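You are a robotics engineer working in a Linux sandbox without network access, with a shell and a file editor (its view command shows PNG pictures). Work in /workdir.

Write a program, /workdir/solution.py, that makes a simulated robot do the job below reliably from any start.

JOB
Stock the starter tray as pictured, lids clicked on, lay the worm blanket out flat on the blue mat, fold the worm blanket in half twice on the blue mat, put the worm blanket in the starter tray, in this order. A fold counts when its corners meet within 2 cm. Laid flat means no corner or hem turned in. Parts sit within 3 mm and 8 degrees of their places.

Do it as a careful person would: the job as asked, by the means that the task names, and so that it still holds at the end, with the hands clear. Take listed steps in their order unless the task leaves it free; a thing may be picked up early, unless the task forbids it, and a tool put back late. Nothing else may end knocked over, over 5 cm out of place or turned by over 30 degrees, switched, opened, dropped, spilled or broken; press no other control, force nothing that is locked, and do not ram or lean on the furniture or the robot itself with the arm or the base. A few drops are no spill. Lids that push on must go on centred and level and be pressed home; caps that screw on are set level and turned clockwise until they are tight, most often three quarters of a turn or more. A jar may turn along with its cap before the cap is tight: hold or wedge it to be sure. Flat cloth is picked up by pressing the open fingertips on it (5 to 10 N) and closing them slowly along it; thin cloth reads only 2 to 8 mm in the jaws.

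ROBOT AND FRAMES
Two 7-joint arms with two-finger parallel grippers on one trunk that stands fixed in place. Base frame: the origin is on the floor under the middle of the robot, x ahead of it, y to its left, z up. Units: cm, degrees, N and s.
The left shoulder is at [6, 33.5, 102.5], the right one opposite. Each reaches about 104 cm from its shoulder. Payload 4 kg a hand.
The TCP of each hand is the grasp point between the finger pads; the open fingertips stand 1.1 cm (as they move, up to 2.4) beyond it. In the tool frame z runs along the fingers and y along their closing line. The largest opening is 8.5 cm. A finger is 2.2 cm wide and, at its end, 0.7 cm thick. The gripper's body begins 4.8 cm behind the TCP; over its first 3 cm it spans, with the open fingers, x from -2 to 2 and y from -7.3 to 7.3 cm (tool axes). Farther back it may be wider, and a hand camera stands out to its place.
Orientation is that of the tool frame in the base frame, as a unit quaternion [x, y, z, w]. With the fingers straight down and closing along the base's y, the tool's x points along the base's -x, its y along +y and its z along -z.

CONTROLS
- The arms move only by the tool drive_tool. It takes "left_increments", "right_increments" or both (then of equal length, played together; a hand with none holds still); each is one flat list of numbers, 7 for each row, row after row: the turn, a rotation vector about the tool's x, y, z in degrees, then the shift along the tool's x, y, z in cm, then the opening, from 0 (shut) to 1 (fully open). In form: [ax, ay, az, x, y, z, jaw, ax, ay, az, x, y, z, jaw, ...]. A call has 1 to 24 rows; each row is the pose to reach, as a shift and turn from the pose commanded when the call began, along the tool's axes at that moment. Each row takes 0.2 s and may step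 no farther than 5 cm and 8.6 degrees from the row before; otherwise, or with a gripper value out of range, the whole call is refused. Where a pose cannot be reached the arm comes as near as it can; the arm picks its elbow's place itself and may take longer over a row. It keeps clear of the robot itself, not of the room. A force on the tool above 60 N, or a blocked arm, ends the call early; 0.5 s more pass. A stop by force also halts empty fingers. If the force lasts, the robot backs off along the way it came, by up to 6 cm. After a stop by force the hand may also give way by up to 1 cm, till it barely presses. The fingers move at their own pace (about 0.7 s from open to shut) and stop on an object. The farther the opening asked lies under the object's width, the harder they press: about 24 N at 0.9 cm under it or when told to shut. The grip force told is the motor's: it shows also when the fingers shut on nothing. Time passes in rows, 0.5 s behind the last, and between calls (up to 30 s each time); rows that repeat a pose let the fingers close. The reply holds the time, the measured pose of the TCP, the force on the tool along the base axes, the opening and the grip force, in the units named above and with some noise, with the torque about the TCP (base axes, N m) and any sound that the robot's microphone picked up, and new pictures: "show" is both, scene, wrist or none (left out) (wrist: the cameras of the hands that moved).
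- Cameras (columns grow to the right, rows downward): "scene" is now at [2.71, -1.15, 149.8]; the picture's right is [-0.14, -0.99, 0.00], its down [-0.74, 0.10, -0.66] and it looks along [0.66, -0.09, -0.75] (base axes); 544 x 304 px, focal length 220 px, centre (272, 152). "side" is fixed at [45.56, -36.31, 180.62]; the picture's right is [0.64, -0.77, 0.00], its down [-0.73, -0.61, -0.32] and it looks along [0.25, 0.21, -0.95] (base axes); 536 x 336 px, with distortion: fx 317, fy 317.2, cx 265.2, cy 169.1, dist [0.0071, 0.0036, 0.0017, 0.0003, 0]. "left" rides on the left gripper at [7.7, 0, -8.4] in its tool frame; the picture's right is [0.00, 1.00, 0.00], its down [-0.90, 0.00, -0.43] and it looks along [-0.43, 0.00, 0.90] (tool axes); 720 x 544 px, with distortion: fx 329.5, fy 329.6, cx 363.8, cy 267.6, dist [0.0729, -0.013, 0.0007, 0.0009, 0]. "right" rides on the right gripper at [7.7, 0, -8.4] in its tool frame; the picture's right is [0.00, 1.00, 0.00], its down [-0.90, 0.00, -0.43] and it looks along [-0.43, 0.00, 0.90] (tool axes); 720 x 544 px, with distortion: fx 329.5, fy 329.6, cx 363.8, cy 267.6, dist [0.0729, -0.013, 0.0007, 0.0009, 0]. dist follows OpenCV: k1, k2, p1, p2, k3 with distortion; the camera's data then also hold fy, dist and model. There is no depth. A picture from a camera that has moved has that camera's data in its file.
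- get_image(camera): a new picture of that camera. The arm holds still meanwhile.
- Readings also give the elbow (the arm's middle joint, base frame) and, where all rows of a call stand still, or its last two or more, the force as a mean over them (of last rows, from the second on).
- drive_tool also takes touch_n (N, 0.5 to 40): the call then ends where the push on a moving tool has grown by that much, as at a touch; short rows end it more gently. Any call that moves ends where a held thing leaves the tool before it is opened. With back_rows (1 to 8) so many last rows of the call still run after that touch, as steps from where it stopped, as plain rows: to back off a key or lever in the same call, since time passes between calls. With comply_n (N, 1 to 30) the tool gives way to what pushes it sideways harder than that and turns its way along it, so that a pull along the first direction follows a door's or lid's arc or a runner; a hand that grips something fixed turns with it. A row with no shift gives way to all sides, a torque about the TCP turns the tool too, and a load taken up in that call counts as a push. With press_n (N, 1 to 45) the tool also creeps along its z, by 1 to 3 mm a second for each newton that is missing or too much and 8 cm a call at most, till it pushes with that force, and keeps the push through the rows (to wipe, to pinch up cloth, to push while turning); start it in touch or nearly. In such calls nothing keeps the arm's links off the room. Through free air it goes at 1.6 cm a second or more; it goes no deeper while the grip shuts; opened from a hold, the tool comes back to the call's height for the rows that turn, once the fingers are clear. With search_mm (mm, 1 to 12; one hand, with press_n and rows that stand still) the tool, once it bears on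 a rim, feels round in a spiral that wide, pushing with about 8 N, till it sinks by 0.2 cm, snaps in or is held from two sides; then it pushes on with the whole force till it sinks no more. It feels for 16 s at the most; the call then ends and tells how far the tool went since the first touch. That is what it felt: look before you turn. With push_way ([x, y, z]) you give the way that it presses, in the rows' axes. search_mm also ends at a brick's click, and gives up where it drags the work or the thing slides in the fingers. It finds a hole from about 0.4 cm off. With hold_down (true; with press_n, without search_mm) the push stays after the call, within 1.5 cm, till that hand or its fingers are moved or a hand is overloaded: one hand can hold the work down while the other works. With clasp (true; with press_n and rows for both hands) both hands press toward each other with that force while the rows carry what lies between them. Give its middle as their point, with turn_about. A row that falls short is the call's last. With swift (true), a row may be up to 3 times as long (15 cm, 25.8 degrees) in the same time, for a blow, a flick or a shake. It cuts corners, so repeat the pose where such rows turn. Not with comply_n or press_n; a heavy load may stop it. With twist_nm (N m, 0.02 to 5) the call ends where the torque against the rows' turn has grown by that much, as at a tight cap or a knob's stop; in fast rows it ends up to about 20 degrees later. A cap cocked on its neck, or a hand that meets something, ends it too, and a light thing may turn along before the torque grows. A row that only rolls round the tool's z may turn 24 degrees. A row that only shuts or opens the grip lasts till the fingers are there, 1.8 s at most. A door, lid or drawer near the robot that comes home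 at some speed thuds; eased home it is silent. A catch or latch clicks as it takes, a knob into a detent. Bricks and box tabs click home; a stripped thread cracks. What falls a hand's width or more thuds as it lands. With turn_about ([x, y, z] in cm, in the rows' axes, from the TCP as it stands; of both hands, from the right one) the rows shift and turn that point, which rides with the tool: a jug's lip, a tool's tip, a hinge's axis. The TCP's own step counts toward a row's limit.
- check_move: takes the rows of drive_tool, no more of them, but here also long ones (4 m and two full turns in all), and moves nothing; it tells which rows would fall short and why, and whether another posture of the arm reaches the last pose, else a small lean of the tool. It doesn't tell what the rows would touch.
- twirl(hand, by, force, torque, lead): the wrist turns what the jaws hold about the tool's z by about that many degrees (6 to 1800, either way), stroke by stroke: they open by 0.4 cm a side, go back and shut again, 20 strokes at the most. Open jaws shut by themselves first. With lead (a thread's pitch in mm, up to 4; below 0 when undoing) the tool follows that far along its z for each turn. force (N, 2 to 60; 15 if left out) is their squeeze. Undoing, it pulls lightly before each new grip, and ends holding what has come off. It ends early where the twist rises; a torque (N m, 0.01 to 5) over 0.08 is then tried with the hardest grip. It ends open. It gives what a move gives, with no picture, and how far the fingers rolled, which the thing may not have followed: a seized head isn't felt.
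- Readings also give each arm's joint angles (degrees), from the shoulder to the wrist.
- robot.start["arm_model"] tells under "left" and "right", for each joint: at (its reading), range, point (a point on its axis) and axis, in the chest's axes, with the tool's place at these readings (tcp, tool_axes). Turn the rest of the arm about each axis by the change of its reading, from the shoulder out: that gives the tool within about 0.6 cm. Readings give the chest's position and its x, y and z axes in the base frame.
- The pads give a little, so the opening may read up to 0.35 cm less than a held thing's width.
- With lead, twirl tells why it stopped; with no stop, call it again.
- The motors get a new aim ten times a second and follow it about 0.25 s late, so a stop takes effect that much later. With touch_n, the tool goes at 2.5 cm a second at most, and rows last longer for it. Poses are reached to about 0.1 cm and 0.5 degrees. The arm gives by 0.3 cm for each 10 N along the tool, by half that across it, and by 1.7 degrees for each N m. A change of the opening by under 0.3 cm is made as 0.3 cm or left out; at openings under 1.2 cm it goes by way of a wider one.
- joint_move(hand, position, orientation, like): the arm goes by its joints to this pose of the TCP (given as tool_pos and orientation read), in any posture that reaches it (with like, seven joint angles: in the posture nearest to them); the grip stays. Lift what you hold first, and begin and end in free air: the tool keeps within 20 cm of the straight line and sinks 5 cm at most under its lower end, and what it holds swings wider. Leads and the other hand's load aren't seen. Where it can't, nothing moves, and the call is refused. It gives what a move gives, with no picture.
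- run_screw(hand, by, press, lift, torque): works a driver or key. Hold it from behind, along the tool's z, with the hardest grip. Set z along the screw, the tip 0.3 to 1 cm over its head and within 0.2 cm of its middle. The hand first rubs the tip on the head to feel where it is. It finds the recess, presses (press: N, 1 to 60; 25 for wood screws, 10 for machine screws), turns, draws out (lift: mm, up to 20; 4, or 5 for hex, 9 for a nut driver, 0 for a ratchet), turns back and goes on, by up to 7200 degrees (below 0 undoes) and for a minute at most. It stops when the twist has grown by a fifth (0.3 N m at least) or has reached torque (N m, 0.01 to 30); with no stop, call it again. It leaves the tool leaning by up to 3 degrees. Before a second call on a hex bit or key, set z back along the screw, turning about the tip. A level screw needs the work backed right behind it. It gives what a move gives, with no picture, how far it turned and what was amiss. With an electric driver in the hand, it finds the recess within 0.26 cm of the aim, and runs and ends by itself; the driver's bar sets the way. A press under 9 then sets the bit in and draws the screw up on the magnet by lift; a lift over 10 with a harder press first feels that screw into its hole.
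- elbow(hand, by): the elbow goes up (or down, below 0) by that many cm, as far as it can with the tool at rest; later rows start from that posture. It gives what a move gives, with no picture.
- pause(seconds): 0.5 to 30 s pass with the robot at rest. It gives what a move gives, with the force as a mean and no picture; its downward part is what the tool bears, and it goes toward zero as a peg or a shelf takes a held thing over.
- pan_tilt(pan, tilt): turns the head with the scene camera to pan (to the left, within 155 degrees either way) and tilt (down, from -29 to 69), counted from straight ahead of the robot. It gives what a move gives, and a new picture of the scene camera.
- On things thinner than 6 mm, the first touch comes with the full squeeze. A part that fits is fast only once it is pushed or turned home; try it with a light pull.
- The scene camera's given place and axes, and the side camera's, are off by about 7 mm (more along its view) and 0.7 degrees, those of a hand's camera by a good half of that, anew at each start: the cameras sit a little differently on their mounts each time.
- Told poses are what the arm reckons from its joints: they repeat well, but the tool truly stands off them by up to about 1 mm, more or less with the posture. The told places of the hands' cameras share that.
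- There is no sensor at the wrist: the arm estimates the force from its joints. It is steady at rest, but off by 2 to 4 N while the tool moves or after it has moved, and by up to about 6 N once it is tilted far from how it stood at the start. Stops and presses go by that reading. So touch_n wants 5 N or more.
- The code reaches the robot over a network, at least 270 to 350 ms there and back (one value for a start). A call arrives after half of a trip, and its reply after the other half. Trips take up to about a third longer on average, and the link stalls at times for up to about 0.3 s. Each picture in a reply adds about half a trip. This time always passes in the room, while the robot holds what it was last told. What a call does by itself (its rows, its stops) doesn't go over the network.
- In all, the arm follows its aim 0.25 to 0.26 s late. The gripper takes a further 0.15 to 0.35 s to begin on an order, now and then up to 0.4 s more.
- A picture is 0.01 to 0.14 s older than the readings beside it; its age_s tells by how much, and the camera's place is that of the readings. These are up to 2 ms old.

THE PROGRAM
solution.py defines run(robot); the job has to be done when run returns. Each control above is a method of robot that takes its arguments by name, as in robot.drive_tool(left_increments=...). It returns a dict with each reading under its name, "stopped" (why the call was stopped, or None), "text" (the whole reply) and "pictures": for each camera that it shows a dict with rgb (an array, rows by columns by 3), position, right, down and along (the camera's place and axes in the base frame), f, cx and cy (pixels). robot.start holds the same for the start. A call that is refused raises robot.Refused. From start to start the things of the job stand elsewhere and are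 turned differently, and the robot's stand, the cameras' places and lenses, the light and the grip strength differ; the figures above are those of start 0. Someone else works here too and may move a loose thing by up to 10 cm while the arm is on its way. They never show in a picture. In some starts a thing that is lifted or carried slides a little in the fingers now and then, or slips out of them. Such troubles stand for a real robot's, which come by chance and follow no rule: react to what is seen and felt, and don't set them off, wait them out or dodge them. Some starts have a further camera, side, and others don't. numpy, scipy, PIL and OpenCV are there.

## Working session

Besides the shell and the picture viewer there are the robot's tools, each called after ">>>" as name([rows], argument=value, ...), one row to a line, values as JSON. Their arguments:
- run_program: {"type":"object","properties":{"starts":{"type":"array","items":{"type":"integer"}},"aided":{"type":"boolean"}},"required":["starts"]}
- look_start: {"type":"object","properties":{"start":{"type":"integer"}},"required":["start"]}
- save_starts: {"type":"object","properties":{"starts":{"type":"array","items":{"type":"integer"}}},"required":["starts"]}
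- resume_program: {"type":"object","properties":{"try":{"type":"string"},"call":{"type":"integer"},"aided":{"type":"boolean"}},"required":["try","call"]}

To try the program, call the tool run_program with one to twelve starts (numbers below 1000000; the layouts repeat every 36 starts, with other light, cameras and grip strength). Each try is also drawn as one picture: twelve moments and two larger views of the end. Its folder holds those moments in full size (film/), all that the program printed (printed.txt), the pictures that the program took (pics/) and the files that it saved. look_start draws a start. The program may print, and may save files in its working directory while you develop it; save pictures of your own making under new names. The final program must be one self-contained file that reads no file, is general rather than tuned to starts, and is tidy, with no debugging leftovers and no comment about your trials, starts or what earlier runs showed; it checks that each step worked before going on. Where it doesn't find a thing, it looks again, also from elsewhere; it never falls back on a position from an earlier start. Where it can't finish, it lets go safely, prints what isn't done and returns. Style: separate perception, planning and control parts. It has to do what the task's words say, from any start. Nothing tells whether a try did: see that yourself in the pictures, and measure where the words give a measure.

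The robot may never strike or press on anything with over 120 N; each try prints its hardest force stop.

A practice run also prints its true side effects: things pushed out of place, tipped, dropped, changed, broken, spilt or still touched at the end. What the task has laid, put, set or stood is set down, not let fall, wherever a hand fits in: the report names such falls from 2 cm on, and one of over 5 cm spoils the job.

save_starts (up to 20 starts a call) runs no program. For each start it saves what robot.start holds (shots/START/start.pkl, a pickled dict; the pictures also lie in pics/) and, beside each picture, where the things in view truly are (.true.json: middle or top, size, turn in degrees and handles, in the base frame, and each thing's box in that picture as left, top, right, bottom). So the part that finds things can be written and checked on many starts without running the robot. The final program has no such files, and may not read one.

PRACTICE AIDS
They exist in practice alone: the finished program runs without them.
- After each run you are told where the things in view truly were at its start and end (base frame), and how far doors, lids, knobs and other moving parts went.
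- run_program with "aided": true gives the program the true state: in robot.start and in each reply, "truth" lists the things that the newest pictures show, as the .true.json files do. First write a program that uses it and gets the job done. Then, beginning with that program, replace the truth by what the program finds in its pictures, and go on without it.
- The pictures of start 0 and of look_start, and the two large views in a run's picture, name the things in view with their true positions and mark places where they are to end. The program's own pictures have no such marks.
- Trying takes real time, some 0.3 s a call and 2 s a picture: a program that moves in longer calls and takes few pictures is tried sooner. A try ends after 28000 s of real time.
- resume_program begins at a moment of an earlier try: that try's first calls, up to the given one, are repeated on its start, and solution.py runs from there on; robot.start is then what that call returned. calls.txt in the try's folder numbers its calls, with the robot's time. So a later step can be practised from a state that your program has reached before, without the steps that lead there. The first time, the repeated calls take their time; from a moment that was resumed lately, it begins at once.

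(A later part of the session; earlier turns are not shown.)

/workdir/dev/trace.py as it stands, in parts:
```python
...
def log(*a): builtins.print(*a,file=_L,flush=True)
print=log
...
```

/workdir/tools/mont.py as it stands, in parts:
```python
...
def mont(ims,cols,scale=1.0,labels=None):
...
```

```bash
cd /workdir; ls runs/011_start12; grep -v PIC runs/011_start12/log.txt | grep -E "seat_part|trouble|let_go|TEXT|SHORT|mount" | cut -c1-330
```

```text
calls.txt
film
film.png
log.txt
meta004.pkl
meta006.pkl
meta008.pkl
meta010.pkl
meta012.pkl
meta014.pkl
meta016.pkl
meta020.pkl
meta023.pkl
meta028.pkl
meta030.pkl
meta032.pkl
meta036.pkl
meta039.pkl
meta045.pkl
meta051.pkl
meta057.pkl
meta068.pkl
meta070.pkl
meta074.pkl
meta077.pkl
meta082.pkl
meta084.pkl
meta086.pkl
meta090.pkl
meta093.pkl
meta098.pkl
meta100.pkl
meta102.pkl
meta106.pkl
meta109.pkl
meta114.pkl
meta116.pkl
meta118.pkl
meta122.pkl
meta125.pkl
meta132.pkl
meta134.pkl
meta136.pkl
meta140.pkl
meta143.pkl
meta150.pkl
meta152.pkl
meta154.pkl
meta158.pkl
meta161.pkl
meta168.pkl
meta170.pkl
meta172.pkl
meta176.pkl
meta179.pkl
meta186.pkl
pics
printed.txt
solution.py
24 t58/79 seat_part:660<put<stock  r[ 85.07 -42.82  81.8 ] F[ 1  0 -1] w3.6 g36   
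25 t61/83 seat_part:662<put<stock {'touch_n': 6} r[ 85.11 -42.8   79.8 ] F[1 0 1] w3.6 g36 STOP stopped in row 7 (right hand): the force on the tool changed by as much as was asked  
26 t63/85 let_go:672<put<stock  r[ 85.11 -42.8   79.79] F[1 0 0] w4.64 g0   
27 t64/87 let_go:673<put<stock  r[ 85.04 -42.77  86.79] F[1 0 0] w4.64 g0   
40 t86/120 seat_part:660<put<stock  r[ 80.02 -42.9   81.88] F[1 0 1] w3.51 g37   
41 t87/121 seat_part:662<put<stock {'touch_n': 6} r[ 80.06 -42.88  81.86] F[1 1 1] w3.51 g36 STOP stopped in row 3 (right hand): the force on the tool changed by as much as was asked  
42 t93/129 seat_part:664<put<stock {'press_n': 10, 'search_mm': 4} r[ 80.2  -42.67  80.61] F[0 1 1] w3.51 g36 STOP stopped in row 3 (right hand): it sank and bears again, or is held from two sides TEXT the right tool went since the first touch: [0.05, 0.2, -1.26] 
46 t98/139 seat_part:660<put<stock  r[ 79.71 -42.91  81.89] F[0 1 2] w3.51 g37   
47 t100/142 seat_part:662<put<stock {'touch_n': 6} r[ 79.74 -42.9   81.89] F[0 1 2] w3.51 g36 STOP stopped in row 3 (right hand): the force on the tool changed by as much as was asked  
48 t106/150 seat_part:664<put<stock {'press_n': 10, 'search_mm': 4} r[ 79.98 -42.74  80.58] F[1 1 1] w3.51 g37 STOP stopped in row 3 (right hand): it sank and bears again, or is held from two sides TEXT the right tool went since the first touch: [0.23, 0.15, -1.29] 
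52 t111/160 seat_part:660<put<stock  r[ 79.56 -42.94  81.89] F[1 2 2] w3.51 g37   
53 t113/162 seat_part:662<put<stock {'touch_n': 6} r[ 79.53 -42.96  81.9 ] F[0 2 2] w3.51 g37 STOP stopped in row 3 (right hand): the force on the tool changed by as much as was asked  
54 t122/177 seat_part:664<put<stock {'press_n': 10, 'search_mm': 4} r[ 79.83 -42.82  80.59] F[-1  1  2] w3.51 g37 STOP stopped in row 3 (right hand): it sank and bears again, or is held from two sides TEXT the right tool went since the first touch: [0.27, 0.12, -1.28] 
58 t128/186 seat_part:660<put<stock  r[ 79.4  -42.86  81.92] F[0 1 2] w3.51 g36   
59 t130/188 seat_part:662<put<stock {'touch_n': 6} r[ 79.45 -42.84  81.92] F[0 1 2] w3.51 g37 STOP stopped in row 3 (right hand): the force on the tool changed by as much as was asked  
60 t140/203 seat_part:664<put<stock {'press_n': 10, 'search_mm': 4} r[ 79.76 -43.01  80.6 ] F[0 1 1] w3.51 g36 STOP stopped in row 3 (right hand): it sank and bears again, or is held from two sides TEXT the right tool went since the first touch: [0.26, -0.14, -1.25] 
trouble: the blue jar would not go home
78 t172/246 seat_part:660<put<stock  r[ 79.5  -43.    81.83] F[0 0 0] w3.51 g35   
79 t175/250 seat_part:662<put<stock {'touch_n': 6} r[ 79.54 -42.97  79.81] F[1 0 1] w3.51 g35 STOP stopped in row 7 (right hand): the force on the tool changed by as much as was asked  
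80 t177/252 let_go:672<put<stock  r[ 79.54 -42.97  79.81] F[1 0 0] w4.61 g0   
81 t178/254 let_go:673<put<stock  r[ 79.51 -42.98  86.75] F[0 1 0] w4.61 g0   
94 t198/283 seat_part:660<put<stock  r[ 74.3  -42.84  81.86] F[-1  0 -1] w3.6 g37   
95 t201/287 seat_part:662<put<stock {'touch_n': 6} r[ 74.3  -42.95  79.78] F[2 1 1] w3.6 g37 STOP stopped in row 8 (right hand): the force on the tool changed by as much as was asked  
96 t202/289 let_go:672<put<stock  r[ 74.3  -42.95  79.78] F[2 1 1] w4.64 g0   
97 t204/291 let_go:673<put<stock  r[ 74.23 -42.95  86.74] F[-1  0 -1] w4.64 g0   
110 t224/321 seat_part:660<put<stock  r[ 69.32 -42.72  82.65] F[0 0 0] w3.57 g36   
111 t226/325 seat_part:662<put<stock {'touch_n': 6} r[ 69.12 -42.76  80.67] F[0 0 2] w3.57 g37 STOP stopped in row 7 (right hand): the force on the tool changed by as much as was asked  
112 t228/327 let_go:672<put<stock  r[ 69.25 -42.76  80.68] F[0 0 1] w4.64 g0   
113 t230/328 let_go:673<put<stock  r[ 69.2  -42.75  87.68] F[ 0  0 -1] w4.64 g0   
126 t251/366 seat_part:660<put<stock  r[ 84.43 -43.12  83.28] F[-1  1  0] w3.83 g35   
127 t253/370 seat_part:662<put<stock {'touch_n': 6} r[ 84.51 -43.11  81.98] F[-1  1  1] w3.83 g35 STOP stopped in row 6 (right hand): the force on the tool changed by as much as was asked  
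128 t255/374 seat_part:666<put<stock {'press_n': 24} r[ 84.68 -43.15  81.83] F[-9  2 22] w3.83 g35  TEXT heard: snap 
129 t258/378 seat_part:667<put<stock {'press_n': 2} r[ 84.62 -43.13  81.87] F[1 1 3] w3.83 g35   
130 t260/380 let_go:672<put<stock  r[ 84.52 -43.11  81.67] F[0 1 0] w4.96 g0   
131 t261/383 let_go:673<put<stock  r[ 84.54 -43.02  88.62] F[ 0  0 -1] w4.96 g0   
144 t283/420 seat_part:660<put<stock  r[ 79.47 -42.98  83.21] F[0 1 0] w3.89 g35   
145 t285/425 seat_part:662<put<stock {'touch_n': 6} r[ 79.53 -43.06  81.86] F[-1  0  1] w3.89 g34 STOP stopped in row 6 (right hand): the force on the tool changed by as much as was asked  
146 t287/428 seat_part:666<put<stock {'press_n': 24} r[ 79.67 -43.04  81.68] F[-9  2 23] w3.83 g35  TEXT heard: snap 
147 t289/433 seat_part:667<put<stock {'press_n': 2} r[ 79.6  -43.07  81.68] F[1 1 2] w3.89 g35   
148 t291/436 let_go:672<put<stock  r[ 79.47 -43.08  81.51] F[0 2 0] w4.93 g0   
149 t293/438 let_go:673<put<stock  r[ 79.5  -42.97  88.52] F[0 0 0] w4.93 g0   
162 t317/472 seat_part:660<put<stock  r[ 74.43 -43.01  83.24] F[-1  1  1] w3.89 g38   
163 t319/475 seat_part:662<put<stock {'touch_n': 6} r[ 74.39 -42.96  81.89] F[-1  1  1] w3.89 g37 STOP stopped in row 6 (right hand): the force on the tool changed by as much as was asked  
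164 t321/479 seat_part:666<put<stock {'press_n': 24} r[ 74.73 -42.99  81.79] F[-8  1 24] w3.89 g37  TEXT heard: snap 
165 t323/482 seat_part:667<put<stock {'press_n': 2} r[ 74.56 -42.97  81.76] F[1 1 2] w3.89 g38   
166 t325/485 let_go:672<put<stock  r[ 74.44 -42.99  81.65] F[ 0  0 -1] w4.87 g0   
167 t326/487 let_go:673<put<stock  r[ 74.49 -42.92  88.62] F[1 1 0] w4.87 g0   
180 t349/522 seat_part:660<put<stock  r[ 69.34 -42.81  86.43] F[-1  1  0] w2.49 g38   
181 t352/526 seat_part:662<put<stock {'touch_n': 6} r[ 69.44 -42.82  84.87] F[0 1 1] w2.49 g37 STOP stopped in row 6 (right hand): the force on the tool changed by as much as was asked  
182 t354/529 seat_part:666<put<stock {'press_n': 24} r[ 69.68 -42.8   84.75] F[-5  2 23] w2.49 g38  TEXT heard: snap 
183 t356/532 seat_part:667<put<stock {'press_n': 2} r[ 69.47 -42.82  84.72] F[1 2 2] w2.49 g38   
184 t358/534 let_go:672<put<stock  r[ 69.38 -42.82  84.52] F[0 2 0] w3.48 g0   
185 t359/536 let_go:673<put<stock  r[ 69.42 -42.82  91.56] F[-1  0  0] w3.48 g0   
mount {'left': array([0., 0., 0., 0., 0., 0.]), 'right': array([-0.08,  0.1 ,  0.39,  0.06, -0.24, -0.3 ])} table 73.98585964030858
```

```bash
cd /workdir && sed -n 28,85p runs/011_start12/log.txt | cut -c1-200; grep -v PIC runs/011_start13/log.txt | grep -E "seat_part|trouble|TEXT|SHORT|mount" | cut -c1-260
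```

```text
28 PIC let_go:675<put<stock right
29 t67/92 find_parts:582<take<put  r[ 68.04 -28.02  97.03] F[1 0 0] w8.47 g0   
30 PIC find_parts:582<take<put right
31 t72/99 take:599<put<stock  r[ 62.15 -25.13  83.44] F[0 1 0] w4.96 g0   
32 PIC take:600<put<stock right
33 t74/102 take:603<put<stock  r[ 62.13 -25.17  83.45] F[0 1 1] w4.96 g0   
34 t76/105 take:604<put<stock {'touch_n': 8} r[ 62.26 -25.03  79.37] F[1 1 2] w4.96 g0   
35 t78/107 take:608<put<stock  r[ 62.23 -25.02  79.37] F[0 1 2] w3.51 g36   
36 PIC take:610<put<stock right
37 t80/111 put:638<stock<main  r[ 62.24 -25.07  83.57] F[-1  1 -1] w3.57 g0   
38 t83/115 put:640<stock<main  r[ 76.32 -42.8   83.53] F[0 1 0] w3.51 g36   
39 PIC put:642<stock<main right
40 t86/120 seat_part:660<put<stock  r[ 80.02 -42.9   81.88] F[1 0 1] w3.51 g37   
41 t87/121 seat_part:662<put<stock {'touch_n': 6} r[ 80.06 -42.88  81.86] F[1 1 1] w3.51 g36 STOP stopped in row 3 (right hand): the force on the tool changed by as much as was asked  
42 t93/129 seat_part:664<put<stock {'press_n': 10, 'search_mm': 4} r[ 80.2  -42.67  80.61] F[0 1 1] w3.51 g36 STOP stopped in row 3 (right hand): it sank and bears again, or is held from two sides TEX
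43 t94/132 put:649<stock<main  r[ 80.23 -42.7   83.54] F[ 0  1 -1] w3.51 g36   
44 t96/134 put:640<stock<main  r[ 76.01 -42.88  83.53] F[0 0 0] w3.51 g37   
45 PIC put:642<stock<main right
46 t98/139 seat_part:660<put<stock  r[ 79.71 -42.91  81.89] F[0 1 2] w3.51 g37   
47 t100/142 seat_part:662<put<stock {'touch_n': 6} r[ 79.74 -42.9   81.89] F[0 1 2] w3.51 g36 STOP stopped in row 3 (right hand): the force on the tool changed by as much as was asked  
48 t106/150 seat_part:664<put<stock {'press_n': 10, 'search_mm': 4} r[ 79.98 -42.74  80.58] F[1 1 1] w3.51 g37 STOP stopped in row 3 (right hand): it sank and bears again, or is held from two sides TE
49 t107/153 put:649<stock<main  r[ 80.   -42.78  83.5 ] F[ 0  0 -1] w3.51 g36   
50 t109/155 put:640<stock<main  r[ 75.66 -42.9   83.62] F[ 1 -1 -1] w3.51 g37   
51 PIC put:642<stock<main right
52 t111/160 seat_part:660<put<stock  r[ 79.56 -42.94  81.89] F[1 2 2] w3.51 g37   
53 t113/162 seat_part:662<put<stock {'touch_n': 6} r[ 79.53 -42.96  81.9 ] F[0 2 2] w3.51 g37 STOP stopped in row 3 (right hand): the force on the tool changed by as much as was asked  
54 t122/177 seat_part:664<put<stock {'press_n': 10, 'search_mm': 4} r[ 79.83 -42.82  80.59] F[-1  1  2] w3.51 g37 STOP stopped in row 3 (right hand): it sank and bears again, or is held from two sides
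55 t124/180 put:649<stock<main  r[ 79.84 -42.82  83.53] F[ 0  1 -1] w3.51 g37   
56 t126/182 put:640<stock<main  r[ 75.57 -42.96  83.57] F[ 0  0 -1] w3.51 g37   
57 PIC put:642<stock<main right
58 t128/186 seat_part:660<put<stock  r[ 79.4  -42.86  81.92] F[0 1 2] w3.51 g36   
59 t130/188 seat_part:662<put<stock {'touch_n': 6} r[ 79.45 -42.84  81.92] F[0 1 2] w3.51 g37 STOP stopped in row 3 (right hand): the force on the tool changed by as much as was asked  
60 t140/203 seat_part:664<put<stock {'press_n': 10, 'search_mm': 4} r[ 79.76 -43.01  80.6 ] F[0 1 1] w3.51 g36 STOP stopped in row 3 (right hand): it sank and bears again, or is held from two sides TE
61 t142/206 put:649<stock<main  r[ 79.72 -43.03  83.46] F[0 0 0] w3.51 g37   
62 t146/211 set_back:684<put<stock  r[ 61.76 -25.13  80.47] F[ 0  1 -1] w3.51 g37   
63 t147/213 set_back:685<put<stock {'touch_n': 6} r[ 61.87 -25.13  80.23] F[0 0 1] w3.51 g36 STOP stopped in row 3 (right hand): the force on the tool changed by as much as was asked  
64 t149/215 set_back:686<put<stock  r[ 61.76 -25.13  80.22] F[0 0 0] w5.05 g0   
trouble: the blue jar would not go home
65 t151/216 back_off:690<stock<main  r[ 61.75 -25.13  80.22] F[0 0 0] w6.12 g0   
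66 t153/218 back_off:691<stock<main  r[ 61.77 -25.16  89.98] F[ 0  0 -1] w6.12 g0   
67 t154/219 find_parts:582<take<put  r[ 68.1  -27.99  97.07] F[0 1 0] w8.53 g0   
68 PIC find_parts:582<take<put right
69 t158/225 take:599<put<stock  r[ 61.39 -25.17  83.43] F[1 0 1] w5.05 g0   
70 PIC take:600<put<stock right
71 t160/229 take:603<put<stock  r[ 61.51 -25.33  83.43] F[0 0 0] w5.05 g0   
72 t163/231 take:604<put<stock {'touch_n': 8} r[ 61.5  -25.21  79.44] F[1 0 0] w5.05 g0   
73 t165/233 take:608<put<stock  r[ 61.57 -25.19  79.41] F[0 0 0] w3.51 g35   
74 PIC take:610<put<stock right
75 t167/237 put:638<stock<main  r[ 61.54 -25.13  83.61] F[ 0  0 -2] w3.51 g35   
76 t170/241 put:640<stock<main  r[ 75.74 -42.92  83.65] F[0 2 0] w3.51 g35   
77 PIC put:642<stock<main right
78 t172/246 seat_part:660<put<stock  r[ 79.5  -43.    81.83] F[0 0 0] w3.51 g35   
79 t175/250 seat_part:662<put<stock {'touch_n': 6} r[ 79.54 -42.97  79.81] F[1 0 1] w3.51 g35 STOP stopped in row 7 (right hand): the force on the tool changed by as much as was asked  
80 t177/252 let_go:672<put<stock  r[ 79.54 -42.97  79.81] F[1 0 0] w4.61 g0   
81 t178/254 let_go:673<put<stock  r[ 79.51 -42.98  86.75] F[0 1 0] w4.61 g0   
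82 PIC let_go:675<put<stock right
83 t181/258 find_parts:582<take<put  r[ 68.01 -28.04  97.04] F[0 0 0] w8.53 g0   
84 PIC find_parts:582<take<put right
24 t55/76 seat_part:660<put<stock  r[ 85.24 -42.7   81.95] F[-1  0  0] w3.56 g23   
25 t57/79 seat_part:662<put<stock {'touch_n': 6} r[ 85.11 -42.69  80.72] F[0 0 1] w3.56 g23 STOP stopped in row 5 (right hand): the force on the tool changed by as much as was asked  
26 t75/110 seat_part:664<put<stock {'press_n': 10, 'search_mm': 4} r[ 84.9  -42.58  79.74] F[ 1 -6  9] w3.56 g23  TEXT the right tool went since the first touch: [-0.32, 0.06, -0.06] 
   SHORT right 1.3 [-11.4, 61.2, -10.2, 46.0, 6.7, 49.6, 5.6]
41 t103/150 seat_part:660<put<stock  r[ 80.37 -42.65  81.89] F[0 0 1] w3.56 g24   
42 t105/153 seat_part:662<put<stock {'touch_n': 6} r[ 80.32 -42.74  80.96] F[-1  0  2] w3.56 g23 STOP stopped in row 4 (right hand): the force on the tool changed by as much as was asked  
43 t111/162 seat_part:664<put<stock {'press_n': 10, 'search_mm': 4} r[ 80.48 -42.56  79.66] F[0 1 1] w3.53 g23 STOP stopped in row 3 (right hand): it sank and bears again, or is held from two sides TEXT the right tool went since the first touch: [0.14, 0.17, -
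58 t134/193 seat_part:660<put<stock  r[ 75.33 -42.7   81.89] F[0 1 0] w3.53 g22   
59 t136/196 seat_part:662<put<stock {'touch_n': 6} r[ 75.43 -42.72  80.25] F[-1  1  2] w3.53 g22 STOP stopped in row 7 (right hand): the force on the tool changed by as much as was asked  
60 t154/220 seat_part:664<put<stock {'press_n': 10, 'search_mm': 4} r[ 75.33 -41.74  80.18] F[-2 -2  8] w3.53 g22  TEXT the right tool went since the first touch: [-0.11, 0.95, -0.07] 
   SHORT right 0.7 [-11.5, 50.6, -7.5, 60.3, 4.3, 54.4, 6.6]
64 t159/230 seat_part:660<put<stock  r[ 75.08 -41.91  81.86] F[ 1  0 -1] w3.53 g22   
65 t161/233 seat_part:662<put<stock {'touch_n': 6} r[ 75.13 -41.82  80.19] F[0 0 2] w3.53 g23 STOP stopped in row 6 (right hand): the force on the tool changed by as much as was asked  
69 t167/241 seat_part:660<put<stock  r[ 75.08 -41.88  81.86] F[-2  0  1] w3.53 g22   
70 t169/243 seat_part:662<put<stock {'touch_n': 6} r[ 75.1  -41.88  80.18] F[-1  0  3] w3.53 g23 STOP stopped in row 7 (right hand): the force on the tool changed by as much as was asked  
74 t174/252 seat_part:660<put<stock  r[ 75.11 -41.94  81.78] F[-2  2  0] w3.53 g22   
75 t176/255 seat_part:662<put<stock {'touch_n': 6} r[ 75.15 -41.86  80.19] F[-1  1  2] w3.53 g22 STOP stopped in row 6 (right hand): the force on the tool changed by as much as was asked  
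trouble: the red jar would not go home
trouble: stopped in row 4 (right hand): the held thing left the tool
trouble: stopped in row 4 (right hand): the held thing left the tool
115 t240/339 seat_part:660<put<stock  r[ 75.17 -41.94  81.88] F[0 1 0] w3.61 g24   
116 t242/342 seat_part:662<put<stock {'touch_n': 6} r[ 75.18 -41.91  79.85] F[-1  1  1] w3.61 g24 STOP stopped in row 7 (right hand): the force on the tool changed by as much as was asked  
131 t264/373 seat_part:660<put<stock  r[ 70.08 -41.71  82.79] F[0 0 2] w3.56 g24   
132 t266/377 seat_part:662<put<stock {'touch_n': 6} r[ 70.03 -41.72  80.79] F[0 0 2] w3.56 g24 STOP stopped in row 7 (right hand): the force on the tool changed by as much as was asked  
147 t290/415 seat_part:660<put<stock  r[ 85.18 -42.03  83.34] F[0 1 1] w3.84 g22   
148 t292/418 seat_part:662<put<stock {'touch_n': 6} r[ 85.22 -42.06  81.95] F[0 1 2] w3.84 g23 STOP stopped in row 6 (right hand): the force on the tool changed by as much as was asked  
149 t294/422 seat_part:666<put<stock {'press_n': 24} r[ 85.53 -42.08  81.3 ] F[-6  0 19] w3.84 g22  TEXT heard: snap 
150 t296/425 seat_part:667<put<stock {'press_n': 2} r[ 85.29 -42.03  81.26] F[2 0 4] w3.84 g22   
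165 t322/467 seat_part:660<put<stock  r[ 80.36 -41.84  83.24] F[1 0 1] w3.84 g22   
166 t324/471 seat_part:662<put<stock {'touch_n': 6} r[ 80.47 -41.86  82.05] F[0 1 2] w3.84 g24 STOP stopped in row 6 (right hand): the force on the tool changed by as much as was asked  
167 t326/474 seat_part:666<put<stock {'press_n': 24} r[ 80.64 -41.92  81.31] F[-5  0 20] w3.84 g23  TEXT heard: snap 
168 t328/477 seat_part:667<put<stock {'press_n': 2} r[ 80.43 -41.89  81.31] F[2 0 2] w3.84 g23   
183 t352/510 seat_part:660<put<stock  r[ 75.26 -41.84  83.41] F[0 1 1] w3.89 g24   
184 t354/513 seat_part:662<put<stock {'touch_n': 6} r[ 75.25 -41.89  81.93] F[0 0 2] w3.89 g23 STOP stopped in row 6 (right hand): the force on the tool changed by as much as was asked  
185 t356/518 seat_part:666<put<stock {'press_n': 24} r[ 75.49 -41.92  80.77] F[-3  1 15] w3.89 g23  TEXT heard: snap 
186 t358/522 seat_part:667<put<stock {'press_n': 2} r[ 75.31 -41.88  80.77] F[2 1 2] w3.89 g23   
201 t382/558 seat_part:660<put<stock  r[ 70.08 -41.62  86.41] F[1 1 1] w2.44 g22   
202 t384/561 seat_part:662<put<stock {'touch_n': 6} r[ 70.19 -41.66  84.85] F[0 0 2] w2.44 g22 STOP stopped in row 6 (right hand): the force on the tool changed by as much as was asked  
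203 t386/565 seat_part:666<put<stock {'press_n': 24} r[ 70.44 -41.7   84.35] F[-3  0 21] w2.44 g22  TEXT heard: snap 
204 t388/569 seat_part:667<put<stock {'press_n': 2} r[ 70.15 -41.67  84.3 ] F[2 0 2] w2.44 g22   
mount {'left': array([0., 0., 0., 0., 0., 0.]), 'right': array([-0.18, -0.1 ,  0.16, -0.1 ,  0.16,  0.37])} table 74.04803519956643
```

```bash
cd /workdir && cat dev/load.py dev/data.py tools/mont.py; ls runs/011_start12/pics | head -8; python - <<'E'
import pickle
for n in (36,39,45,51,57):
    m=pickle.load(open(f'runs/011_start12/meta{n:03d}.pkl','rb'))
    print(n,m['who'],[t for t in m['truth'] if t['name']=='blue grit jar'])
E
```

```text
import sys,glob,time
sys.path[:0]=['/workdir/tools','/workdir/dev']
from data import *; from mont import mont
for _f in sorted(glob.glob('/workdir/src/*.py')): exec(compile(open(_f).read(),_f,'exec'))
np.set_printoptions(precision=2,suppress=True,linewidth=200)
NAMES={'green feed jar':(JAR,'green'),'blue grit jar':(JAR,'blue'),'red lime jar':(JAR,'red'),'worm tea bottle':(BOTTLE,'yellow'),'green jar lid':(LID,'green'),'blue jar lid':(LID,'blue'),'red jar lid':(LID,'red'),'yellow bottle cap':(CAP,'yellow')}
import json,glob,pickle,os,cv2,numpy as np
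def picture(f):
    d=json.load(open(f[:-4]+'.json')); d['rgb']=cv2.imread(f)[:,:,::-1].copy(); return d
def run9(s,run='009'):
    r=f'/workdir/runs/{run}_start{s}'
    fs=sorted(f for f in glob.glob(r+'/pics/*.png') if not os.path.basename(f).startswith('000_'))
    ms=[pickle.load(open(f,'rb')) for f in sorted(glob.glob(r+'/meta*.pkl'))]
    names=[]; n=None
    for l in open(r+'/log.txt'):
        if l.startswith('====='): n=l[6:].split(' [')[0]
        if l.startswith('PIC'): names.append(n)
    for f,m,n in zip(fs,ms,names): m['file']=f; m['name']=n; m['T']={t['name']:t for t in m['truth'] if 'centre' in t}
    return ms
import sys,cv2,numpy as np
def mont(ims,cols,scale=1.0,labels=None):
    ims=[cv2.imread(i) if isinstance(i,str) else i for i in ims]
    ims=[cv2.resize(i,None,fx=scale,fy=scale,interpolation=cv2.INTER_AREA if scale<1 else cv2.INTER_CUBIC) if scale!=1 else i.copy() for i in ims]
    h=max(i.shape[0] for i in ims); w=max(i.shape[1] for i in ims)
    rows=(len(ims)+cols-1)//cols
    M=np.zeros((rows*h,cols*w,3),np.uint8)
    for k,i in enumerate(ims):
        if i.ndim==2: i=cv2.cvtColor(i,cv2.COLOR_GRAY2BGR)
        if labels: cv2.putText(i,str(labels[k]),(4,16),0,0.5,(0,255,255),1,cv2.LINE_AA)
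        M[k//cols*h:k//cols*h+i.shape[0],k%cols*w:k%cols*w+i.shape[1]]=i
    return M
if __name__=='__main__':
    out,cols,scale=sys.argv[1],int(sys.argv[2]),float(sys.argv[3])
    fs=sys.argv[4:]
    cv2.imwrite(out,mont(fs,cols,scale,[f.replace('/pics/','/')[-32:] for f in fs]))
000_left.json
000_left.png
000_right.json
000_right.png
000_scene.json
000_scene.png
000_side.json
000_side.png
36 take:610<put<stock [{'name': 'blue grit jar', 'centre': [62.5, -25.0, 76.7], 'size': [3.6, 3.6, 5.5], 'yaw': -90.0, 'tilt': 0, 'foot_top_z': [74.0, 79.5]}]
39 put:642<stock<main [{'name': 'blue grit jar', 'centre': [76.6, -42.8, 80.2], 'size': [3.6, 3.6, 5.5], 'yaw': -102.0, 'tilt': 1, 'foot_top_z': [77.4, 83.0]}]
45 put:642<stock<main [{'name': 'blue grit jar', 'centre': [76.2, -42.9, 80.1], 'size': [3.6, 3.6, 5.5], 'yaw': -101.0, 'tilt': 3, 'foot_top_z': [77.2, 83.0]}]
51 put:642<stock<main [{'name': 'blue grit jar', 'centre': [75.9, -42.9, 80.2], 'size': [3.6, 3.6, 5.5], 'yaw': -101.0, 'tilt': 4, 'foot_top_z': [77.3, 83.1]}]
57 put:642<stock<main [{'name': 'blue grit jar', 'centre': [75.7, -43.0, 80.2], 'size': [3.6, 3.6, 5.5], 'yaw': -101.0, 'tilt': 4, 'foot_top_z': [77.3, 83.1]}]
```

```bash
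cd /workdir && sed -n 54,125p runs/011_start13/log.txt | cut -c1-170; python - <<'E'
import pickle,glob
for f in sorted(glob.glob('runs/011_start13/meta*.pkl')):
    m=pickle.load(open(f,'rb')); n=int(f[-7:-4])
    if 15<n<120: print(n,m['who'][:10],[(t['centre'],t['tilt']) for t in m['truth'] if t['name']==('green feed jar' if n<30 else 'blue grit jar' if n<47 else 'red lime jar')])
E
```

```text
53 t127/182 take:608<put<stock  r[ 63.16 -46.13  79.42] F[0 0 2] w3.56 g22   
54 PIC take:610<put<stock right
55 t129/185 put:638<stock<main  r[ 63.11 -46.09  89.13] F[ 0  0 -1] w3.56 g23   
56 t131/188 put:640<stock<main  r[ 71.16 -42.62  89.05] F[-1  0 -1] w3.53 g22   
57 PIC put:642<stock<main right
58 t134/193 seat_part:660<put<stock  r[ 75.33 -42.7   81.89] F[0 1 0] w3.53 g22   
59 t136/196 seat_part:662<put<stock {'touch_n': 6} r[ 75.43 -42.72  80.25] F[-1  1  2] w3.53 g22 STOP stopped in row 7 (right hand): the force on the tool changed by as m
60 t154/220 seat_part:664<put<stock {'press_n': 10, 'search_mm': 4} r[ 75.33 -41.74  80.18] F[-2 -2  8] w3.53 g22  TEXT the right tool went since the first touch: [-0.11,
61 t155/223 put:649<stock<main  r[ 75.2  -41.52  88.42] F[-1  0 -1] w3.53 g22   
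   SHORT right 0.7 [-11.5, 50.6, -7.5, 60.3, 4.3, 54.4, 6.6]
62 t157/225 put:640<stock<main  r[ 71.41 -42.68  89.16] F[0 1 1] w3.53 g22   
63 PIC put:642<stock<main right
64 t159/230 seat_part:660<put<stock  r[ 75.08 -41.91  81.86] F[ 1  0 -1] w3.53 g22   
65 t161/233 seat_part:662<put<stock {'touch_n': 6} r[ 75.13 -41.82  80.19] F[0 0 2] w3.53 g23 STOP stopped in row 6 (right hand): the force on the tool changed by as much
66 t163/235 put:649<stock<main  r[ 75.08 -41.81  89.08] F[-2  0  0] w3.53 g22   
67 t164/237 put:640<stock<main  r[ 71.13 -41.9   89.12] F[0 2 1] w3.53 g22   
68 PIC put:642<stock<main right
69 t167/241 seat_part:660<put<stock  r[ 75.08 -41.88  81.86] F[-2  0  1] w3.53 g22   
70 t169/243 seat_part:662<put<stock {'touch_n': 6} r[ 75.1  -41.88  80.18] F[-1  0  3] w3.53 g23 STOP stopped in row 7 (right hand): the force on the tool changed by as m
71 t171/246 put:649<stock<main  r[ 75.06 -41.77  89.06] F[-1  1  0] w3.53 g23   
72 t172/247 put:640<stock<main  r[ 71.09 -41.93  89.24] F[-1  0 -1] w3.53 g22   
73 PIC put:642<stock<main right
74 t174/252 seat_part:660<put<stock  r[ 75.11 -41.94  81.78] F[-2  2  0] w3.53 g22   
75 t176/255 seat_part:662<put<stock {'touch_n': 6} r[ 75.15 -41.86  80.19] F[-1  1  2] w3.53 g22 STOP stopped in row 6 (right hand): the force on the tool changed by as m
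76 t178/257 put:649<stock<main  r[ 75.05 -41.93  89.11] F[-1  0  0] w3.53 g22   
77 t182/261 set_back:684<put<stock  r[ 63.25 -46.14  80.42] F[0 0 0] w3.53 g22   
78 t183/264 set_back:685<put<stock {'touch_n': 6} r[ 63.3  -46.19  79.75] F[ 0 -1  2] w3.53 g22 STOP stopped in row 4 (right hand): the force on the tool changed by as mu
79 t186/266 set_back:686<put<stock  r[ 63.18 -46.18  79.65] F[ 0 -1  2] w5.04 g0   
trouble: the red jar would not go home
80 t188/267 back_off:690<stock<main  r[ 63.18 -46.18  79.65] F[ 0 -1  2] w6.05 g0   
81 t189/269 back_off:691<stock<main  r[ 63.14 -46.13  90.12] F[0 0 0] w6.05 g0   
82 t192/271 find_parts:582<take<put  r[ 68.   -28.02  97.04] F[0 0 0] w8.51 g0   
83 PIC find_parts:582<take<put right
84 t195/277 take:599<put<stock  r[ 63.22 -46.26  83.41] F[-1  0  1] w4.96 g0   
85 PIC take:600<put<stock right
86 t197/280 take:603<put<stock  r[ 63.19 -46.26  83.56] F[0 0 0] w4.96 g0   
87 t199/283 take:604<put<stock {'touch_n': 8} r[ 63.31 -46.27  79.38] F[-1  0  2] w4.96 g0   
88 t201/285 take:608<put<stock  r[ 63.3  -46.27  79.39] F[-1  0  2] w3.56 g24   
89 PIC take:610<put<stock right
90 t203/289 put:638<stock<main  r[ 63.19 -46.27  89.13] F[-1  1  0] w2.49 g0 STOP stopped in row 4 (right hand): the held thing left the tool  
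trouble: stopped in row 4 (right hand): the held thing left the tool
91 t205/291 back_off:690<stock<main  r[ 63.18 -46.27  89.12] F[0 1 1] w3.47 g0   
92 t206/292 back_off:691<stock<main  r[ 63.16 -46.28  90.14] F[-1  0  0] w3.47 g0   
93 t208/293 find_parts:582<take<put  r[ 67.99 -27.98  96.92] F[0 0 0] w8.51 g0   
94 PIC find_parts:582<take<put right
95 t211/298 take:599<put<stock  r[ 63.21 -46.6   83.47] F[-2  0  1] w5.01 g0   
96 PIC take:600<put<stock right
97 t213/301 take:603<put<stock  r[ 63.29 -46.71  83.47] F[-2  1  0] w5.01 g0   
98 t215/304 take:604<put<stock {'touch_n': 8} r[ 63.21 -46.71  79.43] F[-2  1  1] w5.01 g0   
99 t217/306 take:608<put<stock  r[ 63.3  -46.73  79.48] F[-2  1  1] w3.56 g22   
100 PIC take:610<put<stock right
101 t219/310 put:638<stock<main  r[ 63.21 -46.71  89.01] F[-1  1  1] w2.52 g0 STOP stopped in row 4 (right hand): the held thing left the tool  
trouble: stopped in row 4 (right hand): the held thing left the tool
102 t221/311 back_off:690<stock<main  r[ 63.25 -46.71  89.06] F[-1  1  1] w3.53 g0   
103 t222/312 back_off:691<stock<main  r[ 63.19 -46.71  90.  ] F[-1  1  1] w3.53 g0   
104 t224/314 find_parts:582<take<put  r[ 67.98 -28.1   97.04] F[-1 -1  0] w8.51 g0   
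105 PIC find_parts:582<take<put right
106 t227/319 take:599<put<stock  r[ 62.98 -46.66  83.51] F[-1  1  2] w5.01 g0   
107 PIC take:600<put<stock right
108 t229/322 take:603<put<stock  r[ 62.98 -46.89  83.47] F[0 1 2] w5.01 g0   
109 t232/324 take:604<put<stock {'touch_n': 8} r[ 62.96 -46.83  79.42] F[-1  2  2] w5.01 g0   
110 t234/326 take:608<put<stock  r[ 62.97 -46.81  79.44] F[-1  2  2] w3.61 g23   
111 PIC take:610<put<stock right
112 t236/331 put:638<stock<main  r[ 62.88 -46.74  89.18] F[ 1  1 -1] w3.61 g24   
113 t237/333 put:640<stock<main  r[ 71.23 -41.89  89.08] F[-2  1  0] w3.61 g23   
114 PIC put:642<stock<main right
115 t240/339 seat_part:660<put<stock  r[ 75.17 -41.94  81.88] F[0 1 0] w3.61 g24   
116 t242/342 seat_part:662<put<stock {'touch_n': 6} r[ 75.18 -41.91  79.85] F[-1  1  1] w3.61 g24 STOP stopped in row 7 (right hand): the force on the tool changed by as 
117 t244/344 let_go:672<put<stock  r[ 75.18 -41.91  79.85] F[-1  0  1] w4.56 g0   
118 t246/346 let_go:673<put<stock  r[ 75.17 -41.87  86.84] F[ 0 -1  1] w4.56 g0   
119 PIC let_go:675<put<stock right
120 t248/349 find_parts:582<take<put  r[ 68.05 -28.02  96.93] F[0 0 1] w8.51 g0   
16 take:600<p [([62.6, -15.1, 76.7], 0)]
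20 take:610<p [([62.6, -15.1, 76.8], 0)]
23 put:642<st [([81.6, -42.7, 81.2], 0)]
29 let_go:675 [([85.5, -42.9, 77.1], 0)]
31 find_parts [([52.2, 1.6, 76.9], 4)]
33 take:600<p [([52.2, 1.6, 76.9], 4)]
37 take:610<p [([52.2, 1.6, 76.9], 4)]
40 put:642<st [([76.8, -42.7, 80.8], 4)]
46 let_go:675 [([80.8, -42.7, 77.1], 0)]
48 find_parts [([63.2, -46.0, 76.7], 0)]
50 take:600<p [([63.2, -46.0, 76.7], 0)]
54 take:610<p [([63.3, -46.0, 76.8], 0)]
57 put:642<st [([71.3, -42.7, 86.0], 0)]
63 put:642<st [([71.6, -42.7, 86.2], 1)]
68 put:642<st [([71.3, -42.0, 86.1], 1)]
73 put:642<st [([71.2, -42.0, 86.2], 1)]
83 find_parts [([63.3, -46.1, 76.7], 0)]
85 take:600<p [([63.3, -46.1, 76.7], 0)]
89 take:610<p [([63.4, -46.2, 76.8], 0)]
94 find_parts [([63.4, -46.6, 76.7], 0)]
96 take:600<p [([63.4, -46.6, 76.7], 0)]
100 take:610<p [([63.4, -46.6, 76.8], 0)]
105 find_parts [([63.1, -46.8, 76.7], 0)]
107 take:600<p [([63.1, -46.8, 76.7], 0)]
111 take:610<p [([63.1, -46.8, 76.8], 0)]
114 put:642<st [([71.4, -41.9, 86.4], 0)]
119 let_go:675 [([75.3, -42.0, 77.1], 0)]
```

```bash
cd /workdir && cat > dev/data.py <<'E'
import json,glob,pickle,os,cv2,numpy as np
def picture(f):
    d=json.load(open(f[:-4]+'.json')); d['rgb']=cv2.imread(f)[:,:,::-1].copy(); return d
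def shots(r):
    r=glob.glob(f'/workdir/runs/{r}')[0] if not r.startswith('/') else r
    fs=sorted(f for f in glob.glob(r+'/pics/*.png') if not os.path.basename(f).startswith('000_'))
    mf=sorted(glob.glob(r+'/meta*.pkl'),key=lambda f:int(f.split('meta')[-1][:-4])); ms=[]
    for f,g in zip(fs,mf):
        m=pickle.load(open(g,'rb')); m['n']=int(g.split('meta')[-1][:-4]); m['file']=f
        m['T']={t['name']:t for t in (m['truth'] or [])}; ms.append(m)
    return ms
def run9(s,run='009'):
    r=f'/workdir/runs/{run}_start{s}'
    fs=sorted(f for f in glob.glob(r+'/pics/*.png') if not os.path.basename(f).startswith('000_'))
    ms=[pickle.load(open(f,'rb')) for f in sorted(glob.glob(r+'/meta*.pkl'))]
    names=[]; n=None
    for l in open(r+'/log.txt'):
        if l.startswith('====='): n=l[6:].split(' [')[0]
        if l.startswith('PIC'): names.append(n)
    for f,m,n in zip(fs,ms,names): m['file']=f; m['name']=n; m['T']={t['name']:t for t in m['truth'] if 'centre' in t}
    return ms
E
python - <<'E'
exec(open('/workdir/dev/load.py').read())
ms={m['n']:m for m in shots('011_start12')}
print([(n,os.path.basename(m['file'])) for n,m in ms.items()][:14])
ims=[cv2.imread(ms[n]['file'])[100:520,150:570] for n in (36,39,109,122,125,179)]
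cv2.imwrite('/workdir/v/a.png',mont(ims,3,1.0))
E
```

```text
[(4, '006_right.png'), (6, '009_right.png'), (8, '011_right.png'), (10, '014_right.png'), (12, '016_right.png'), (14, '019_right.png'), (16, '021_right.png'), (20, '026_right.png'), (23, '030_right.png'), (28, '037_right.png'), (30, '039_right.png'), (32, '042_right.png'), (36, '047_right.png'), (39, '051_right.png')]
```

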